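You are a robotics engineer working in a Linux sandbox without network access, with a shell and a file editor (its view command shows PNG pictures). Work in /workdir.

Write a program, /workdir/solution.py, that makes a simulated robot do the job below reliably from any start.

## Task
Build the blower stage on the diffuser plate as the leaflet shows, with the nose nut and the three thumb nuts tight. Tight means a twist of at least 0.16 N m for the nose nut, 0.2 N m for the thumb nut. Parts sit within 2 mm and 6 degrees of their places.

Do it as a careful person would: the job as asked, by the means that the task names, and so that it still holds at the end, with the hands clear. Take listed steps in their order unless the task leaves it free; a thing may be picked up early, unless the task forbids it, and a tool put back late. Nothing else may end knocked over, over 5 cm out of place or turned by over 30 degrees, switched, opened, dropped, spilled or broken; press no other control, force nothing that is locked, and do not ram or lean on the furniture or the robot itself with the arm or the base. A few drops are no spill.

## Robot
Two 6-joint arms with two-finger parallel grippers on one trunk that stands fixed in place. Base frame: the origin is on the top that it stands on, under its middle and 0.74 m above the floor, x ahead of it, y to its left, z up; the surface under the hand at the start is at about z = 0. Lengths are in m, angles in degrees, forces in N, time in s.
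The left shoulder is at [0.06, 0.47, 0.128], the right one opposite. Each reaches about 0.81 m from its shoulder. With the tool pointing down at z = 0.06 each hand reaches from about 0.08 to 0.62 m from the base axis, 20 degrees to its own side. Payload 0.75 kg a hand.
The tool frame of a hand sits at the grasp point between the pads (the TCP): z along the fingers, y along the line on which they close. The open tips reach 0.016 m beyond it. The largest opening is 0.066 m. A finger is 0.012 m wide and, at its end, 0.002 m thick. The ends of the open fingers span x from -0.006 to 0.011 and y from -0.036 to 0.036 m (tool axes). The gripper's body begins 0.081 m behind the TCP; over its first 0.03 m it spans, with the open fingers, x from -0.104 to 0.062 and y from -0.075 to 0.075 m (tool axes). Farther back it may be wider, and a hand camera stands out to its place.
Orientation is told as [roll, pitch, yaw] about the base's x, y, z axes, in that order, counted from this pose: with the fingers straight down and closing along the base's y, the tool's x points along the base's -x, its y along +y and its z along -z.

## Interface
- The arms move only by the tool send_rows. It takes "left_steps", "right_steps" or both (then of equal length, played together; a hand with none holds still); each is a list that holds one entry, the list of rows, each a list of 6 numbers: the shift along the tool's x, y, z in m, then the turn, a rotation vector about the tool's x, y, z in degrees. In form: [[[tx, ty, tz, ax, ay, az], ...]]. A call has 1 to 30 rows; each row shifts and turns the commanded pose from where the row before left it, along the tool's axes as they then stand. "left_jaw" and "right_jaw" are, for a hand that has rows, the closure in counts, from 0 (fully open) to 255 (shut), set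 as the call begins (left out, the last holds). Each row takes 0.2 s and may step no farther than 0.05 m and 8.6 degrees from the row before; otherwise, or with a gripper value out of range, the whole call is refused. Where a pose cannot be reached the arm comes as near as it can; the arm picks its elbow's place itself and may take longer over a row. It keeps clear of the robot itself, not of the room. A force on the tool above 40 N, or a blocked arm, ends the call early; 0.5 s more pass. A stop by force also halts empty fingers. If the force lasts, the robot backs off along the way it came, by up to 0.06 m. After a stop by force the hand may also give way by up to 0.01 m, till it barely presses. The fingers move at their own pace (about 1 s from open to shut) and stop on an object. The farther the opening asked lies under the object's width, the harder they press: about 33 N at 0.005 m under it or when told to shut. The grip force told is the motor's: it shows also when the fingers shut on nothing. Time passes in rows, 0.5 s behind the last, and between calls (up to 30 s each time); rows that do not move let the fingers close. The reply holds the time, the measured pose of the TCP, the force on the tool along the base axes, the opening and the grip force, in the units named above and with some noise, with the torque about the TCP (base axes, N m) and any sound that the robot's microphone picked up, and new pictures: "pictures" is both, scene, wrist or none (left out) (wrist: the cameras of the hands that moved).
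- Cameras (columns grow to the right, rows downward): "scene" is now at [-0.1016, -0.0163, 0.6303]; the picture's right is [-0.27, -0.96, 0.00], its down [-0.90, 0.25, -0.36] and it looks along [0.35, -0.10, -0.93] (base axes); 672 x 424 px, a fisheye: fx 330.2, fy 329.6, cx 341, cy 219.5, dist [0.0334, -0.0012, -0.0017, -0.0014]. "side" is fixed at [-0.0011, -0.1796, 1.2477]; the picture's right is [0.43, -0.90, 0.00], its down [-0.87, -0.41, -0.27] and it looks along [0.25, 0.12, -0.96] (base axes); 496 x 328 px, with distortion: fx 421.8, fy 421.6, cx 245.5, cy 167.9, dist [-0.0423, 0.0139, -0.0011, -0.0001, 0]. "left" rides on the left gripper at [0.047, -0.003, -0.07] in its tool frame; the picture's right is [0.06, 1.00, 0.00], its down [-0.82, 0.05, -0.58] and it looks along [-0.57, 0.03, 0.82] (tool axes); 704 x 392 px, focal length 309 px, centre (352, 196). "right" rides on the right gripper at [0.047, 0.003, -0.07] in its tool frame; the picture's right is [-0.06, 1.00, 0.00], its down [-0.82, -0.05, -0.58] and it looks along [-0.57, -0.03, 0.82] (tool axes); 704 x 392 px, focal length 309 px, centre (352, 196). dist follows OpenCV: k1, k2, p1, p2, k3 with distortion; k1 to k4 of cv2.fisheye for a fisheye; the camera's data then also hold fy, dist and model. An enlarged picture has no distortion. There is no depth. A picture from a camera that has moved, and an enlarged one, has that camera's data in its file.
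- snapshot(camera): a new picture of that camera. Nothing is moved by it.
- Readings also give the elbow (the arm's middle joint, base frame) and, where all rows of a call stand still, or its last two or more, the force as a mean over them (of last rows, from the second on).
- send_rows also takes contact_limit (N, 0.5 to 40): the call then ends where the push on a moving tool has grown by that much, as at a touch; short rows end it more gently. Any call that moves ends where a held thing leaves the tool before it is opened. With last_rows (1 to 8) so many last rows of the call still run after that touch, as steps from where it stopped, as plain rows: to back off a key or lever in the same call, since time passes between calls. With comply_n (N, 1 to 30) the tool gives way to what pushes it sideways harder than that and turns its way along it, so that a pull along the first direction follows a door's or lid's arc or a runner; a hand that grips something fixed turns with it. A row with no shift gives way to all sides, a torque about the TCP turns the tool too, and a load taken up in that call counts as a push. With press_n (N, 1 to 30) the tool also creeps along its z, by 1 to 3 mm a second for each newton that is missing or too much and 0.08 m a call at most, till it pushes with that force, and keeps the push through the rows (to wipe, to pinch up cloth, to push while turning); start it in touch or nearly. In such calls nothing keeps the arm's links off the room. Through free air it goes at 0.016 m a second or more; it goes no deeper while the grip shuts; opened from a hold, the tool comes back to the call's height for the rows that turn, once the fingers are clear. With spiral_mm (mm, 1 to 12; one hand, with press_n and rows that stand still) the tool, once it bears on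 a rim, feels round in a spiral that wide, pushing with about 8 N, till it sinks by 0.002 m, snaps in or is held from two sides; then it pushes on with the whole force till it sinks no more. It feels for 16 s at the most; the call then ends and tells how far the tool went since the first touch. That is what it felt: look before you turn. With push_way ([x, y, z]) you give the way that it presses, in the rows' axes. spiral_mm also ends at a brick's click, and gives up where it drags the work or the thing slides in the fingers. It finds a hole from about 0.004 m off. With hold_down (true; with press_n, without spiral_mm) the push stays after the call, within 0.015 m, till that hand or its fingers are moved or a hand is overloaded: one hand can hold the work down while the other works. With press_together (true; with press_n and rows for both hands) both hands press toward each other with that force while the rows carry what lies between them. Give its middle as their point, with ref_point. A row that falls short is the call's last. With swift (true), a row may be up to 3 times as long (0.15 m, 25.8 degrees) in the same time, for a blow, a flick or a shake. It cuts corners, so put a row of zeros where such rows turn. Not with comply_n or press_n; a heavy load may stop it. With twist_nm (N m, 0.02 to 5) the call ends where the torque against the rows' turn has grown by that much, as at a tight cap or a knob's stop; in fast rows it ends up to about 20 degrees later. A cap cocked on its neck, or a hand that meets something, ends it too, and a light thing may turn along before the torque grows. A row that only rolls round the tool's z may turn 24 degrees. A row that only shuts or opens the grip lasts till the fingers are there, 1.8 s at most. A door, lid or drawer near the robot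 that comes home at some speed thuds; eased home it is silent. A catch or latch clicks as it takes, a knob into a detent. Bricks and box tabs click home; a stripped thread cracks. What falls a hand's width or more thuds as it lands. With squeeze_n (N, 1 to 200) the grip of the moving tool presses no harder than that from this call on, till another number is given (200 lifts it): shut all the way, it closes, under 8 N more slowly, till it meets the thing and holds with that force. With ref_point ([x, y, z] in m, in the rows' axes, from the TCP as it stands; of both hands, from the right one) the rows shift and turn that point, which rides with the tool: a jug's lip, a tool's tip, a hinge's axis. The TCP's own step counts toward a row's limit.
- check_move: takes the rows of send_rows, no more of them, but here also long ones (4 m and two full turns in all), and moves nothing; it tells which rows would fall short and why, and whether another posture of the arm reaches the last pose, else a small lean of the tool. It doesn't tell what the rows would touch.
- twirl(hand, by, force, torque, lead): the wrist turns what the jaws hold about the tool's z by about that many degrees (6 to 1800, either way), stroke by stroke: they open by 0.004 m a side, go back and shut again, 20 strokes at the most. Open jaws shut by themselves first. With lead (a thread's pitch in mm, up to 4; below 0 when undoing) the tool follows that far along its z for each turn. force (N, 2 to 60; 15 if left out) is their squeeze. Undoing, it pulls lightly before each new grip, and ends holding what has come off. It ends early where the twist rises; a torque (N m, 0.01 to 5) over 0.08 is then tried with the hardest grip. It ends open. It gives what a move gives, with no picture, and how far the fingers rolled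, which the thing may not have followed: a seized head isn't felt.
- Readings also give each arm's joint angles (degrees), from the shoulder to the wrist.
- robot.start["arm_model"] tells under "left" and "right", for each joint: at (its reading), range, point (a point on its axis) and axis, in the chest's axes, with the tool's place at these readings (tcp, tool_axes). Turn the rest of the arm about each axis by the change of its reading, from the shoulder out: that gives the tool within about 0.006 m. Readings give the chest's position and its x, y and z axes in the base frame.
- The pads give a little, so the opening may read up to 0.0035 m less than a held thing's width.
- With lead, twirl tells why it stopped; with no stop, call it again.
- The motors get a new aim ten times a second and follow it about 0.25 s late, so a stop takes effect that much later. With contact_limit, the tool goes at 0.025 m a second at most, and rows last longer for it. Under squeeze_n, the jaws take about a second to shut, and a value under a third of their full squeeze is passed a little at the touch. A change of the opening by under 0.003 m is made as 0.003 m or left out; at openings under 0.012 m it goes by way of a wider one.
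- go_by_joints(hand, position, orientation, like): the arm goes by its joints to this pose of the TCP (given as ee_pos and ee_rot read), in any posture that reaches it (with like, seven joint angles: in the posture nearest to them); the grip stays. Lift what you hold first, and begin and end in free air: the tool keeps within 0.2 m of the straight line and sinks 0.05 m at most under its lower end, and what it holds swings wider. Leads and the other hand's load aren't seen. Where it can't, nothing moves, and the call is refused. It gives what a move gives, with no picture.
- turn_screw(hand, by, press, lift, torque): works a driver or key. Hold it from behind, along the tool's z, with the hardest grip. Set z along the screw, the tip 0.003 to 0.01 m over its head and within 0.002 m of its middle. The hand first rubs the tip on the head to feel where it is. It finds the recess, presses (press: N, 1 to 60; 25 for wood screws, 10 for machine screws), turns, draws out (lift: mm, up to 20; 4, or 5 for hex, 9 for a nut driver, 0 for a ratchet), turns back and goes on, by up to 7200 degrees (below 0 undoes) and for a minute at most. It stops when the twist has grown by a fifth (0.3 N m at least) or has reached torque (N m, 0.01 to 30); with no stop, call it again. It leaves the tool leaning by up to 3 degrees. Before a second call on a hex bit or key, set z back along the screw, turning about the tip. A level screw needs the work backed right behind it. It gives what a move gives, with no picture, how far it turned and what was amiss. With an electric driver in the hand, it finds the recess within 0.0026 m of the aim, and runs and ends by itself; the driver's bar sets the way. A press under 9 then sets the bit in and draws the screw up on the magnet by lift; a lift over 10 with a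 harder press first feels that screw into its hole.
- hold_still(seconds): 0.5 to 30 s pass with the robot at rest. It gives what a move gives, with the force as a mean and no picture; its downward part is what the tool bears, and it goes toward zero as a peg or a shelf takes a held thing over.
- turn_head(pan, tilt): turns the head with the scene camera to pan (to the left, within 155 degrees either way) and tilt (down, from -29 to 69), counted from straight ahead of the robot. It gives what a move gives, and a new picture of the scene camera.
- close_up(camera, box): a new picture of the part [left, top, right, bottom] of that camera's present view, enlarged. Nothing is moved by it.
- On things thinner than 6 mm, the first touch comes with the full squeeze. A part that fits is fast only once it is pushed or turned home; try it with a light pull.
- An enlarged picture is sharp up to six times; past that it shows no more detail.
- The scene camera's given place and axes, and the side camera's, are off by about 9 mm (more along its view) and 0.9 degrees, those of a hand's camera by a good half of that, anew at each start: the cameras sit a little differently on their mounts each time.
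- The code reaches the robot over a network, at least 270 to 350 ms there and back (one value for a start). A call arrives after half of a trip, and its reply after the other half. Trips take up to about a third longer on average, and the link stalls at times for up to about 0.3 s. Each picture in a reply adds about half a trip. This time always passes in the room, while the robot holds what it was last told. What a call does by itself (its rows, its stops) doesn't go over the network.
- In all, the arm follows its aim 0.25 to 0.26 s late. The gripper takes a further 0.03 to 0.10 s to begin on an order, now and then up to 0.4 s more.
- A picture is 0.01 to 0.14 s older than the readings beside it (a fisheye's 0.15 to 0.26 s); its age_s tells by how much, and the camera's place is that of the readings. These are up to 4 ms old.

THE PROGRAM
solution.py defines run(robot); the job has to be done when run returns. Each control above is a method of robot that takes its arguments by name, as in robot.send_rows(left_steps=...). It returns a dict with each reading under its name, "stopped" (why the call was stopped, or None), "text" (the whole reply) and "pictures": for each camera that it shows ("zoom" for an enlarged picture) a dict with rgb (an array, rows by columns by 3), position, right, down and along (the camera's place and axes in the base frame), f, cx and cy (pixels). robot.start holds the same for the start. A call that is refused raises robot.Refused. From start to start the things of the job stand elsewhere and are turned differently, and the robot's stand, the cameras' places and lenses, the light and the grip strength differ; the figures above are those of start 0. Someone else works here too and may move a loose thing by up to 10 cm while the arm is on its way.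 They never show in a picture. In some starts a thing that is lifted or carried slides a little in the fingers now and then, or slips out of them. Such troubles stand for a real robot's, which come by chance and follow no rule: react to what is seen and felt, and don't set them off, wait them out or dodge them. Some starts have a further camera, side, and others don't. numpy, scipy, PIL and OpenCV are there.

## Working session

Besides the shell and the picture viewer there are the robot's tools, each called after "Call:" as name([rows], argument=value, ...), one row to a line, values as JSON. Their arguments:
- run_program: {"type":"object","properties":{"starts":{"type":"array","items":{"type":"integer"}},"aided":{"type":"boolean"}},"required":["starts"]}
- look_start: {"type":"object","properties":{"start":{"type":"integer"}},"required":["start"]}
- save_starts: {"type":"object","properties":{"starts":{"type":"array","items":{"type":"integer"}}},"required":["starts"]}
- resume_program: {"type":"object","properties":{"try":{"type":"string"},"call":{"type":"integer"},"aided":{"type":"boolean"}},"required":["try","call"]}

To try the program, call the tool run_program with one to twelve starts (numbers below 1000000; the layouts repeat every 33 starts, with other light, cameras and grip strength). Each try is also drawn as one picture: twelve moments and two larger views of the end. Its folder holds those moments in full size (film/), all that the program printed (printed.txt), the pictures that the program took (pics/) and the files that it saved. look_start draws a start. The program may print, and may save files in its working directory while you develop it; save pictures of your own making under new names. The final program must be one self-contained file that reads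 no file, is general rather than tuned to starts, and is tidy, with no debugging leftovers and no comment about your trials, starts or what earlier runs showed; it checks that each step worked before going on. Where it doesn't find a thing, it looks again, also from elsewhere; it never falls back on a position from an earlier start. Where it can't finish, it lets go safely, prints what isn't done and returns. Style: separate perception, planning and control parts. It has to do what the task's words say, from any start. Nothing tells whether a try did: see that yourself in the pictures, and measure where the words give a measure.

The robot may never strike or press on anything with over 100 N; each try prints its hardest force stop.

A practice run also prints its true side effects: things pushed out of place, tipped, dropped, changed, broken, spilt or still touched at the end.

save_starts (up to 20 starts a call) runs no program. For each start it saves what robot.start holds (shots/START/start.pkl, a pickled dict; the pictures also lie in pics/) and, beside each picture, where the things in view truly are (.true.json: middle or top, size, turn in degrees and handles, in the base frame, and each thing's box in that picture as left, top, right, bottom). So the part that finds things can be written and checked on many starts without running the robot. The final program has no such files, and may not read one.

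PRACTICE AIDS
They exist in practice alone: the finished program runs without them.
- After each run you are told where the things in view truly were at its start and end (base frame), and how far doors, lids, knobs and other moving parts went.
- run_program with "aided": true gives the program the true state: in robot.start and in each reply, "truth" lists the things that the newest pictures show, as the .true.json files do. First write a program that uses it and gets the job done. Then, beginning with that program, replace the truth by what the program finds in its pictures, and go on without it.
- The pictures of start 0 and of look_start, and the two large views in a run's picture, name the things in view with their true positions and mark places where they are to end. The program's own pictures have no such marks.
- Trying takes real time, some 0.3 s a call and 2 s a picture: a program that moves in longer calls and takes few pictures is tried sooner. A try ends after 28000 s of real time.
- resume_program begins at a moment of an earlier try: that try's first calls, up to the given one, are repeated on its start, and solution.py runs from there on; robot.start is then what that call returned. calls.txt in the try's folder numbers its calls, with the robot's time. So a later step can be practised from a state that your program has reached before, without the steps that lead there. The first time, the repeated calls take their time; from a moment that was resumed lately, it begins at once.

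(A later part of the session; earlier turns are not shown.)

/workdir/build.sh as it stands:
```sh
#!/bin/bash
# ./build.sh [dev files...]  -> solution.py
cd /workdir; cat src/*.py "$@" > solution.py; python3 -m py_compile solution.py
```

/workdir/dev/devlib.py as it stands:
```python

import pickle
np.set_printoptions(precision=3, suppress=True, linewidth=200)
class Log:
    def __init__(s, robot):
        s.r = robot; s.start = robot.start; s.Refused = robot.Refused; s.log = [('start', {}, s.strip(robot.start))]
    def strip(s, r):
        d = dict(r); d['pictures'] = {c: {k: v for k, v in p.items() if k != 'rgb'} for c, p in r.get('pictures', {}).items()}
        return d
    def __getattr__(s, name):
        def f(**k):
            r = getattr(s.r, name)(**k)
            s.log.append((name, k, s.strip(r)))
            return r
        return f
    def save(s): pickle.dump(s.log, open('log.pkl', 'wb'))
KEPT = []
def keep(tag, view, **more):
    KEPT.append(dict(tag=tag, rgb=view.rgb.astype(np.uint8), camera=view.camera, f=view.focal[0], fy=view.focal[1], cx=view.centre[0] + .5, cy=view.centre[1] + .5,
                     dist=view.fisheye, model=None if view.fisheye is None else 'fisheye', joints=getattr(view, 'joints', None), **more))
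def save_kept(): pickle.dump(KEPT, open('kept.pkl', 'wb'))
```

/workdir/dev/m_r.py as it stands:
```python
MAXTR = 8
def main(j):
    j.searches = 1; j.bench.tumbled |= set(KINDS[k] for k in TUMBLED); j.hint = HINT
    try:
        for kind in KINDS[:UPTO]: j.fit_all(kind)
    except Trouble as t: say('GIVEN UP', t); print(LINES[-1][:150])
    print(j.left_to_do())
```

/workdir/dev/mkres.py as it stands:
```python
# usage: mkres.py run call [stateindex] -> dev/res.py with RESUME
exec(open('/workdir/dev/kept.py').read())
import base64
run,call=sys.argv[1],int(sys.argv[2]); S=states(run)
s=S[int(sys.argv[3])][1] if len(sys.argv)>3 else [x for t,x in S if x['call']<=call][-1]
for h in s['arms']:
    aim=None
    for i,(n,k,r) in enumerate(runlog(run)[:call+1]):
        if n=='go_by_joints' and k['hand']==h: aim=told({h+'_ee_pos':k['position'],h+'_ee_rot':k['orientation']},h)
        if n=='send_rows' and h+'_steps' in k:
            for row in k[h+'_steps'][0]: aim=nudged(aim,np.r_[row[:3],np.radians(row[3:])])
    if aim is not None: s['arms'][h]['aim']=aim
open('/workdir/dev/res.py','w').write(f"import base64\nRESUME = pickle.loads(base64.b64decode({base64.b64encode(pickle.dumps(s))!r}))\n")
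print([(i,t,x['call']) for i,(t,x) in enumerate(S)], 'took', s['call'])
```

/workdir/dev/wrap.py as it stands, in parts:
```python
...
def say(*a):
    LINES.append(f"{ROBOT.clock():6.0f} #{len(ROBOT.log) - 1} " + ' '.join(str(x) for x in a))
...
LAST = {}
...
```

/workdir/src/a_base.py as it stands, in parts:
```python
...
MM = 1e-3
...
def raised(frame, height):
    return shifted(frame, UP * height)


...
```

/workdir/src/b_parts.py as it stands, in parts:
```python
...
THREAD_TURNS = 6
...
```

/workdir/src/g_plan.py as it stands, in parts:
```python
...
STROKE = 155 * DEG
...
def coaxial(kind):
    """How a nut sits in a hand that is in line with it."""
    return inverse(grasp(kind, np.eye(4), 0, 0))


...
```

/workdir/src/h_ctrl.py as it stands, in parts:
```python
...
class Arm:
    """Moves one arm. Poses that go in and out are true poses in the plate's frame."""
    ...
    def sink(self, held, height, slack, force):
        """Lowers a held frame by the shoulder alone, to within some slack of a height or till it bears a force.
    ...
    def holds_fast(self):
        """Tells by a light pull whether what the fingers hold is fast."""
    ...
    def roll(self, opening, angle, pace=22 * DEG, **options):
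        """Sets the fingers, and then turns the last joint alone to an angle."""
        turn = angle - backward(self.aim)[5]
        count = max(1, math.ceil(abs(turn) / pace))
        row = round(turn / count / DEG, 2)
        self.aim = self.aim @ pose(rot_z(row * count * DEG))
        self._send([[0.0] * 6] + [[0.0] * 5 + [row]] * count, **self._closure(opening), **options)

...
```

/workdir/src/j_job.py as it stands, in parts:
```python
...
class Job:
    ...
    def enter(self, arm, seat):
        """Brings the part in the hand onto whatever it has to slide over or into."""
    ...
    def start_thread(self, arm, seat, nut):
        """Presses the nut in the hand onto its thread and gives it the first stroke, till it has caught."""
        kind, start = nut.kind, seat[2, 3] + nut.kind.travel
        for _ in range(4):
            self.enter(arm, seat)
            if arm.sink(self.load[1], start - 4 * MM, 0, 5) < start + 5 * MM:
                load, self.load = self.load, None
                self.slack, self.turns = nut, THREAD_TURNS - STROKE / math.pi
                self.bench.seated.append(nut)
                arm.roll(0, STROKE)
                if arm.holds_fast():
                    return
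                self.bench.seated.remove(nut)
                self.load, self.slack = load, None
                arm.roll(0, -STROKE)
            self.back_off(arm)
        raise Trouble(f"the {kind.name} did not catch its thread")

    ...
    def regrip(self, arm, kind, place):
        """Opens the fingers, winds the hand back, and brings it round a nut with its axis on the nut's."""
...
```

```bash
cd /workdir; grep -n "MOVE.*thumb\|TROUBLE" runs/046_start131/lines.txt | cut -c1-200; n=$(grep -n "TROUBLE.*force" runs/046_start131/lines.txt | head -1 | cut -d: -f1); sed -n "$((n-25)),$((n+45))p" runs/046_start131/lines.txt | cut -c1-260
```

```text
33:   209 #81 TROUBLE the left arm was stopped: stopped in row 6 (left hand): the held thing left the tool; the commanded pose is now the measured one
118:   687 #332 TROUBLE the left arm was stopped: stopped in row 5 (left hand): the held thing left the tool; the commanded pose is now the measured one
206:  1265 #686 MOVE 26 thumb nut right lean 0 spin 0 w 26 from [ 107. -141.] to [-47. -81.  72.] cost 0.0
224:  1455 #797 MOVE 27 thumb nut right lean 0 spin 30 w 26 from [  14. -183.] to [-154.   87.    0.] cost 4.0
228:  1490 #815 MOVE 28 thumb nut left lean 0 spin 120 w 26 from [-153.   86.] to [-47.  81.  72.] cost 0.0
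248:  1680 #921 MOVE 29 thumb nut right lean 0 spin 60 w 26 from [ -84. -170.] to [94.  0. 72.] cost 6.1
258:  1746 #961 TROUBLE the right arm was stopped: stopped in row 16 (right hand): the force on the tool passed its limit at 65 N (the readings are from after the stop); the commanded pose is now the 
261:  1786 #979 TROUBLE the right arm was stopped: stopped in row 16 (right hand): the held thing left the tool; the commanded pose is now the measured one
  1531 #834   sink [0.  0.3 6.4] -> [-0.2 -0.1 -2.8 -0.3  0.   0.3] aim -5.5
  1538 #835   spiral [-0.4 -0.5 -7.9  0.   0.6  0.1]
  1538 #835   sink [-0.4 -0.5 -7.9] -> [-0.4 -0.5 -7.9  0.   0.6  0.1] aim -6.5
  1538 #836   held 0.78 [-0.   0.1  0.   0.1 -0.  -0. ] v 129
  1540 #837   sink [-0.4 -0.5 -7.8] -> [ -0.3  -0.4 -11.2   0.3   0.8   0. ] aim -15.5
r 1544 #838 z80.8 y-0.5 tilt1.2 el88 op25.0 20.2N 154:0.03:1.4
   1547 #841   fast True [97.2, 97.1, 97.1, 97.1]
 r 1558 #845 z81.6 y-0.3 tilt1.2 el88 op24.8 19.5N 154:0.03:1.5
 r 1568 #849 z79.8 y-0.5 tilt1.9 el87 op24.8 19.9N 154:0.06:1.3
 r 1577 #851 z78.5 y-0.5 tilt1.9 el87 op24.8 20.5N 154:0.06:1.3
 r 1586 #854 z77.5 y-0.4 tilt2.0 el87 op24.8 20.2N 154:0.08:1.1
 r 1596 #857 z80.1 y-0.5 tilt2.2 el87 op25.0 19.9N 154:0.01:1.2
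 r 1614 #870 z76.4 y-0.2 tilt0.4 el90 op25.0 20.1N -140:0.07:1.4 -125:0.04:1.3 -109:0.05:1.4 -94:0.09:1.5 -79:0.04:1.4 -63:0.06:1.4 -48:0.05:1.6 -32:0.03:1.5 -17:0.01:1.6 -2:0.05:1.5 14:0.04:1.4 29:-0.02:1.5 44:0.05:1.7 59:0.09:1.7 75:0.03:1.6 90:0.10:1.4 95:0
r 1651 #898 z77.7 y-0.2 tilt0.2 el90 op24.8 19.8N -149:0.14:1.7 -145:0.21:2.0 -139:0.19:2.1 -134:0.22:2.4 -129:0.18:2.5 -124:0.13:2.7 -118:0.20:3.0 -113:0.26:3.3 -108:0.21:3.6 -103:0.16:3.6 -98:0.16:3.6 -94:0.28:3.6 -89:0.20:3.6 -84:0.24:4.0 -79:0.14:3.6 -74:0
  1680 #921   seated 0.73 [ 0.1 -0.1 -0.  -0.  -0.   0. ] v 130
  1680 #921 MOVE 29 thumb nut right lean 0 spin 60 w 26 from [ -84. -170.] to [94.  0. 72.] cost 6.1
  1691 #924   confirm [0.63, 0.3, 0.37] [0.4 0.1 0.1 0.  0.  0. ] v 131
  1700 #931   picked 25.0 5.3 elbow 116
  1708 #933   sight True [ 0.2  0.2 -0.1] [ 0.2  0.1 -0.1]
  1708 #934   held 0.8 [ 0.2 -0.2  0.  -0.3  0.4 -0.1] v 133
  1725 #949   sink [-0.6  0.4 12.7] -> [-0.9  1.8  0.3 -0.   0.3 -0. ] aim -5.5
  1731 #950   spiral [ 0.3  0.  -9.9  0.3  0.1  0.1]
  1731 #950   sink [ 0.3  0.  -9.9] -> [ 0.3  0.  -9.9  0.3  0.1  0.1] aim -6.5
  1731 #951   held 0.76 [ 0.3  0.7 -0.7  3.9 -1.4  0.1] v 134
  1740 #958   sink [  0.6   0.7 -10.6] -> [  0.2   0.3 -20.4   4.7  -1.4   0.1] aim -15.5
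  1746 #961 TROUBLE the right arm was stopped: stopped in row 16 (right hand): the force on the tool passed its limit at 65 N (the readings are from after the stop); the commanded pose is now the measured one
   1755 #965   seated 0.72 [ 0.2  0.1  0.2  0.1 -0.   0. ] v 135
 r 1770 #970 z81.0 y-0.0 tilt5.4 el40 op25.0 19.9N 154:0.02:-1.3['stops so far: 1, the hardest at 65 N']
  1786 #979 TROUBLE the right arm was stopped: stopped in row 16 (right hand): the held thing left the tool; the commanded pose is now the measured one
   1795 #983   seated 0.75 [-0.1 -0.2  0.5  0.1 -0.   0. ] v 136
 r 1812 #990 z81.5 y-0.0 tilt5.3 el40 op25.0 19.7N 154:0.05:0.4['stops so far: 1, the hardest at 65 N']
 r 1822 #993 z75.6 y-0.1 tilt4.5 el39 op24.8 19.5N 154:0.02:-0.1['stops so far: 1, the hardest at 65 N']
 r 1837 #1001 z79.3 y0.3 tilt5.1 el40 op25.0 19.8N 154:0.02:-0.7['stops so far: 1, the hardest at 65 N']
 r 1848 #1007 z77.1 y0.9 tilt4.6 el40 op25.0 20.1N -139:0.06:3.0['stops so far: 1, the hardest at 65 N'] -124:0.08:3.5['stops so far: 1, the hardest at 65 N'] -109:0.07:3.6['stops so far: 1, the hardest at 65 N'] -93:0.07:4.0['stops so far: 1, the hardest at 6
 r 1885 #1035 z79.3 y0.6 tilt4.8 el41 op25.0 19.7N -149:0.03:3.1['stops so far: 1, the hardest at 65 N'] -144:0.08:3.2['stops so far: 1, the hardest at 65 N'] -139:0.06:3.4['stops so far: 1, the hardest at 65 N'] -133:0.06:3.5['stops so far: 1, the hardest at 
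 r 1934 #1073 z78.5 y0.7 tilt5.0 el41 op25.0 20.3N -139:0.09:3.0['stops so far: 1, the hardest at 65 N'] -134:0.10:3.1['stops so far: 1, the hardest at 65 N'] -128:0.09:3.4['stops so far: 1, the hardest at 65 N'] -123:0.07:3.6['stops so far: 1, the hardest at 
 r 1964 #1096 z75.4 y0.5 tilt4.1 el40 op24.8 19.3N -150:0.20:3.1['stops so far: 1, the hardest at 65 N'] -145:0.19:3.0['stops so far: 1, the hardest at 65 N'] -140:0.18:2.8['stops so far: 1, the hardest at 65 N'] -135:0.10:2.2['stops so far: 1, the hardest at 
 r 1987 #1115 z75.9 y0.8 tilt4.8 el41 op25.0 20.3N -149:0.19:2.6['stops so far: 1, the hardest at 65 N'] -144:0.23:2.9['stops so far: 1, the hardest at 65 N'] -139:0.16:3.1['stops so far: 1, the hardest at 65 N'] -134:0.17:3.5['stops so far: 1, the hardest at 
r 2001 #1126 z77.8 y0.7 tilt5.0 el41 op25.0 19.7N -149:0.14:2.1['stops so far: 1, the hardest at 65 N'] -145:0.23:2.0['stops so far: 1, the hardest at 65 N'] -140:0.22:2.3['stops so far: 1, the hardest at 65 N'] -135:0.17:2.5['stops so far: 1, the hardest at 6
  2023 #1142   seated 0.69 [-0.2 -0.   0.   0.  -0.   0. ] v 137
```

```bash
cd /workdir; cat dev/ed.py; python3 - <<'EOF'
exec(open('dev/ed.py').read())
p='src/j_job.py'
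s=open(p).read()
old=s[s.index('        kind, start = nut.kind, seat[2, 3] + nut.kind.travel\n'):s.index('                arm.roll(0, STROKE)\n                if arm.holds_fast():')]
new='''        kind, start = nut.kind, raised(seat, nut.kind.travel)[:3, 3]
        for _ in range(4):
            self.enter(arm, seat)
            short = arm.sink(self.load[1], start[2] - 4 * MM, 0, 5) - start[2]
            if short < 5 * MM:
                load, self.load = self.load, None
                self.slack, self.turns = nut, THREAD_TURNS - STROKE / math.pi
                self.bench.seated.append(nut)
                if short < -4 * MM:  # The fingers have slid down the nut.
                    self.regrip(arm, kind, start)
                    load = kind, coaxial(kind)
'''
open(p,'w').write(s.replace(old,new))
EOF
sed -n 392,418p src/j_job.py; grep -n "def coaxial" -A8 src/*.py; grep -n "def stance_at" -A16 src/*.py; python3 dev/lint.py
```

```text
def S(f,a,b):
    p='/workdir/src/'+f; t=open(p).read(); assert t.count(a)==1,(f,a,t.count(a)); open(p,'w').write(t.replace(a,b))
def C(f,a,b,new):
    p='/workdir/src/'+f; t=open(p).read(); i=t.index(a); j=t.index(b,i); open(p,'w').write(t[:i]+new+t[j:])
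    # ---- Nuts

    def start_thread(self, arm, seat, nut):
        """Presses the nut in the hand onto its thread and gives it the first stroke, till it has caught."""
        kind, start = nut.kind, raised(seat, nut.kind.travel)[:3, 3]
        for _ in range(4):
            self.enter(arm, seat)
            short = arm.sink(self.load[1], start[2] - 4 * MM, 0, 5) - start[2]
            if short < 5 * MM:
                load, self.load = self.load, None
                self.slack, self.turns = nut, THREAD_TURNS - STROKE / math.pi
                self.bench.seated.append(nut)
                if short < -4 * MM:  # The fingers have slid down the nut.
                    self.regrip(arm, kind, start)
                    load = kind, coaxial(kind)
                arm.roll(0, STROKE)
                if arm.holds_fast():
                    return
                self.bench.seated.remove(nut)
                self.load, self.slack = load, None
                arm.roll(0, -STROKE)
            self.back_off(arm)
        raise Trouble(f"the {kind.name} did not catch its thread")

    def on_thread(self):
        """The nut that is not tight yet, where it stands now."""
        return Part(self.slack.kind, raised(self.slack.frame, self.turns * self.slack.kind.thread[0]))
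src/g_plan.py:252:def coaxial(kind):
src/g_plan.py-253-    """How a nut sits in a hand that is in line with it."""
src/g_plan.py-254-    return inverse(grasp(kind, np.eye(4), 0, 0))
src/g_plan.py-255-
src/g_plan.py-256-
src/g_plan.py-257-def fit_hand(relief, tool, width, nudges=()):
src/g_plan.py-258-    """Fits the open hand round a part: with room, else tightly, else shifted by one of the nudges.
src/g_plan.py-259-
src/g_plan.py-260-    Gives the tool's pose, the opening and the cost of this, or None.
src/g_plan.py:239:def stance_at(model, kind, place):
src/g_plan.py-240-    """The tool pose that holds a nut at a place: with a whole stroke ahead of it, and leant as its reach needs."""
src/g_plan.py-241-    top, choices = pose(None, [*place[:2], kind.entries[0] + 3 * MM]), []
src/g_plan.py-242-    for lean in np.arange(0, -9, -0.5):
src/g_plan.py-243-        joints = model.joints(grasp(kind, top, bearing(model, place), lean * DEG))
src/g_plan.py-244-        if comfortable(joints) and joints[2] > 24 * DEG:
src/g_plan.py-245-            choices.append(((lean / 3) ** 2 + (max(0, 42 - joints[2] / DEG) / 10) ** 2, np.r_[joints[:5], -STROKE]))
src/g_plan.py-246-    if not choices:
src/g_plan.py-247-        raise Trouble(f"the {kind.name}'s seat is out of reach")
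src/g_plan.py-248-    attitude = model.tool(min(choices, key=lambda choice: choice[0])[1])[:3, :3]
src/g_plan.py-249-    return pose(attitude, place - attitude @ coaxial(kind)[:3, 3])
src/g_plan.py-250-
src/g_plan.py-251-
src/g_plan.py-252-def coaxial(kind):
src/g_plan.py-253-    """How a nut sits in a hand that is in line with it."""
src/g_plan.py-254-    return inverse(grasp(kind, np.eye(4), 0, 0))
src/g_plan.py-255-
stored, never read set()
unknown attrs ['CELL', 'CORNER', 'FLOOR', 'MARGINS', 'OFFSETS', 'ROOMY', 'Refused', 'SHARP', 'SIZE', 'SPREAD', 'STAGE', 'TIGHT', 'WIDE', 'as_euler', 'as_matrix', 'as_rotvec', 'cached_property', 'chain', 'check_move', 'equations', 'from_euler', 'from_iterable', 'from_matrix', 'go_by_joints', 'hold_still', 'islice', 'lru_cache', 'product', 'send_rows', 'start', 'turn_head', 'vertices', 'x']
lines 2556 long []
```

```bash
cd /workdir; python3 dev/mkres.py 046_start131 921 29 | tail -c 200; echo "TUMBLED, HINT, UPTO = [], None, 8" >> dev/res.py
cat > dev/m_deep.py <<'EOF'

_sink0 = Arm.sink
def _deep(arm, held, height, slack, force):
    r = _sink0(arm, held, height, slack, force)
    if slack == 0 and force == 5 and not LAST.get('deep') and r > height:
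        LAST['deep'] = True; r = _sink0(arm, held, height - 4 * MM, 0, 16); say('FORCED DEEP', round((r - height) / MM, 1))
    return r
Arm.sink = _deep
EOF
./build.sh dev/devlib.py dev/res.py dev/wrap.py dev/m_r.py dev/m_deep.py; sed -n 919,924p runs/046_start131/calls.txt | cut -c1-200
```

```text
eve', 569), (23, 'spacer sleeve', 593), (24, 'spacer sleeve', 630), (25, 'inlet shroud', 665), (26, 'thumb nut', 686), (27, 'thumb nut', 797), (28, 'thumb nut', 815), (29, 'thumb nut', 921)] took 921
919 1677.1 s send_rows
920 1678.4 s send_rows
921 1680.4 s send_rows
922 1686.0 s send_rows
923 1687.1 s send_rows
924 1691.0 s send_rows
```

Call:
resume_program(try="046_start131", call=921)

```text
start 131: the program ran to its end; ended at 1946 s after 175 calls; force stops 0; side effects: none; picture: runs/047_start131/film.png
truly, at the start (base frame, m): diffuser vane middle [0.13, -0.101, 0.011], turned 147.0 degrees; diffuser vane middle [0.173, 0.104, 0.011], turned 19.0 degrees; diffuser vane middle [0.427, 0.117, 0.011], turned 60.0 degrees; diffuser vane middle [0.455, 0.008, 0.011], turned -68.0 degrees; diffuser vane middle [0.092, 0.19, 0.011], turned 174.0 degrees; diffuser vane middle [0.478, 0.265, 0.011], turned 76.0 degrees; diffuser vane middle [0.274, 0.212, 0.011], turned 118.0 degrees; diffuser vane middle [0.201, 0.366, 0.011], turned 79.0 degrees; diffuser vane middle [0.451, -0.056, 0.011], turned -141.0 degrees; shaft collar middle [0.248, 0.388, 0.005], turned -27.0 degrees; labyrinth seal middle [0.227, 0.507, 0.006], turned 57.0 degrees; stage impeller middle [0.456, 0.372, 0.023], turned -35.0 degrees; inlet shroud middle [0.406, -0.347, 0.023], turned 173.0 degrees; spacer sleeve middle [0.272, -0.519, 0.008], turned -174.0 degrees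; spacer sleeve middle [0.163, -0.388, 0.008], turned 141.0 degrees; spacer sleeve middle [0.095, -0.033, 0.008], turned 81.0 degrees
truly, at the end (base frame, m): diffuser vane middle [0.282, 0.053, 0.055], turned 175.0 degrees; diffuser vane middle [0.355, -0.04, 0.055], turned 15.0 degrees; diffuser vane middle [0.318, -0.06, 0.055], turned -25.0 degrees; diffuser vane middle [0.253, -0.019, 0.055], turned -105.0 degrees; diffuser vane middle [0.254, 0.023, 0.055], turned -145.0 degrees; diffuser vane middle [0.358, 0.037, 0.055], turned 95.0 degrees; diffuser vane middle [0.278, -0.051, 0.055], turned -65.0 degrees; diffuser vane middle [0.371, -0.002, 0.055], turned 55.0 degrees; stage impeller middle [0.31, 0.0, 0.069], turned -4.0 degrees; inlet shroud middle [0.323, 0.0, 0.089], turned -90.0 degrees; spacer sleeve middle [0.263, -0.081, 0.058], turned 138.0 degrees; spacer sleeve middle [0.405, 0.0, 0.058], turned -67.0 degrees; nose nut middle [0.31, 0.0, 0.105], turned -76.0 degrees; thumb nut middle [0.263, 0.082, 0.08], turned -67.0 degrees; thumb nut middle [0.263, -0.081, 0.08], turned -134.0 degrees; thumb nut middle [0.404, 0.0, 0.08], turned -11.0 degrees
[]
clock 1945.6 calls 176 pics 4 real 853 cpu 7 seated 20
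```

```bash
cd /workdir; cut -c1-330 runs/047_start131/lines.txt
```

```text
  1682 #1 MOVE 0 thumb nut right lean 0 spin 60 w 26 from [ -84. -170.] to [94.  0. 72.] cost 6.1
  1692 #4   confirm [0.64, 0.31, 0.38] [0.3 0.  0.2 0.  0.  0. ] v 0
  1702 #12   picked 25.0 4.8 elbow 117
  1710 #14   sight True [ 0.1  0.2 -0.1] [ 0.1  0.1 -0.1]
  1710 #15   held 0.78 [ 0.2 -0.2  0.1 -0.4  0.2 -0.1] v 2
  1726 #28   sink [ 0.3 -0.3  6.7] -> [ 0.1  0.3 -5.9  0.2 -0.4 -0.1] aim -5.5
  1729 #31   sink [ 0.1  0.3 -5.9] -> [  0.4  -0.1 -12.2   0.5  -0.4   0. ] aim -15.5
  1737 #39   sink [  0.4  -0.1 -12.2] -> [  0.4  -0.2 -21.6   0.9  -0.5   0. ] aim -19.5
   1737 #39 FORCED DEEP -6.0
r 1763 #58 z84.0 y0.1 tilt4.5 el37 op24.8 20.1N 154:0.01:-0.8
   1766 #61   fast True [99.3, 99.3, 99.4, 99.4]
 r 1780 #68 z82.4 y0.0 tilt4.3 el37 op25.0 20.2N 154:0.03:0.2
 r 1790 #71 z82.3 y0.0 tilt4.5 el37 op24.8 20.1N 154:0.05:-0.7
 r 1799 #73 z80.5 y0.1 tilt4.3 el37 op24.8 19.8N 154:0.04:-0.0
 r 1808 #75 z78.3 y0.1 tilt4.4 el38 op24.8 19.5N 154:0.04:-0.8
 r 1818 #78 z78.8 y-0.0 tilt4.1 el37 op24.8 20.2N 155:0.05:-0.7
 r 1824 #80 z78.3 y0.9 tilt3.7 el37 op25.0 20.3N -139:0.04:2.1 -124:0.09:2.3 -108:0.07:2.9 -93:0.08:3.1 -78:0.06:2.8 -63:0.08:2.7 -47:0.03:1.9 -32:0.08:1.6 -16:0.04:1.4 -1:0.03:1.1 15:0.02:0.8 30:0.06:0.6 45:0.07:0.4 61:0.07:0.1 76:0.04:-0.2 91:0.03:-0.3 107:0.02:-0.4
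 r 1855 #104 z73.8 y0.7 tilt3.3 el37 op25.0 20.2N -139:0.06:3.1 -124:0.11:4.2 -119:0.14:5.0 -114:0.11:5.7 -108:0.11:6.9
 r 1886 #130 z72.0 y0.8 tilt4.9 el43 op24.8 19.7N -150:0.19:3.1 -145:0.18:3.6 -140:0.20:4.3 -135:0.24:4.8 -130:0.14:5.0 -125:0.21:5.2 -120:0.22:5.8 -115:0.19:6.5
 r 1901 #141 z75.8 y0.7 tilt4.9 el42 op25.0 20.1N -149:0.17:2.5 -144:0.21:3.2 -139:0.20:3.5 -134:0.17:4.0 -129:0.13:4.5 -124:0.21:4.9 -119:0.20:5.4 -114:0.18:6.2
 r 1913 #150 z77.7 y0.6 tilt4.9 el41 op25.0 19.6N -149:0.14:2.7 -144:0.27:2.6 -139:0.19:3.0 -134:0.18:3.8 -129:0.13:3.5 -124:0.19:4.1 -119:0.16:4.6 -113:0.17:5.1 -108:0.10:5.1 -103:0.15:5.9 -98:0.24:6.5
r 1935 #167 z74.0 y0.5 tilt4.4 el41 op25.0 20.2N -149:0.15:2.7 -144:0.13:3.1 -140:0.15:3.7 -134:0.14:4.2 -129:0.10:4.1 -124:0.26:3.8 -120:0.29:3.2
  1946 #175   seated 0.69 [-0. -0.  0.  0.  0. -0.] v 3
```

```bash
cd /workdir; ./build.sh; cp -r src bak/src_048; cp solution.py bak/solution_048.py; grep -n "open(\|pickle\|truth\|import " solution.py; wc -l solution.py
```

```text
2:import functools
3:import itertools
4:import math
6:import cv2
7:import numpy as np
8:from scipy.ndimage import gaussian_filter1d, label
9:from scipy.optimize import least_squares
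10:from scipy.spatial import ConvexHull
11:from scipy.spatial.transform import Rotation
2556 solution.py
```

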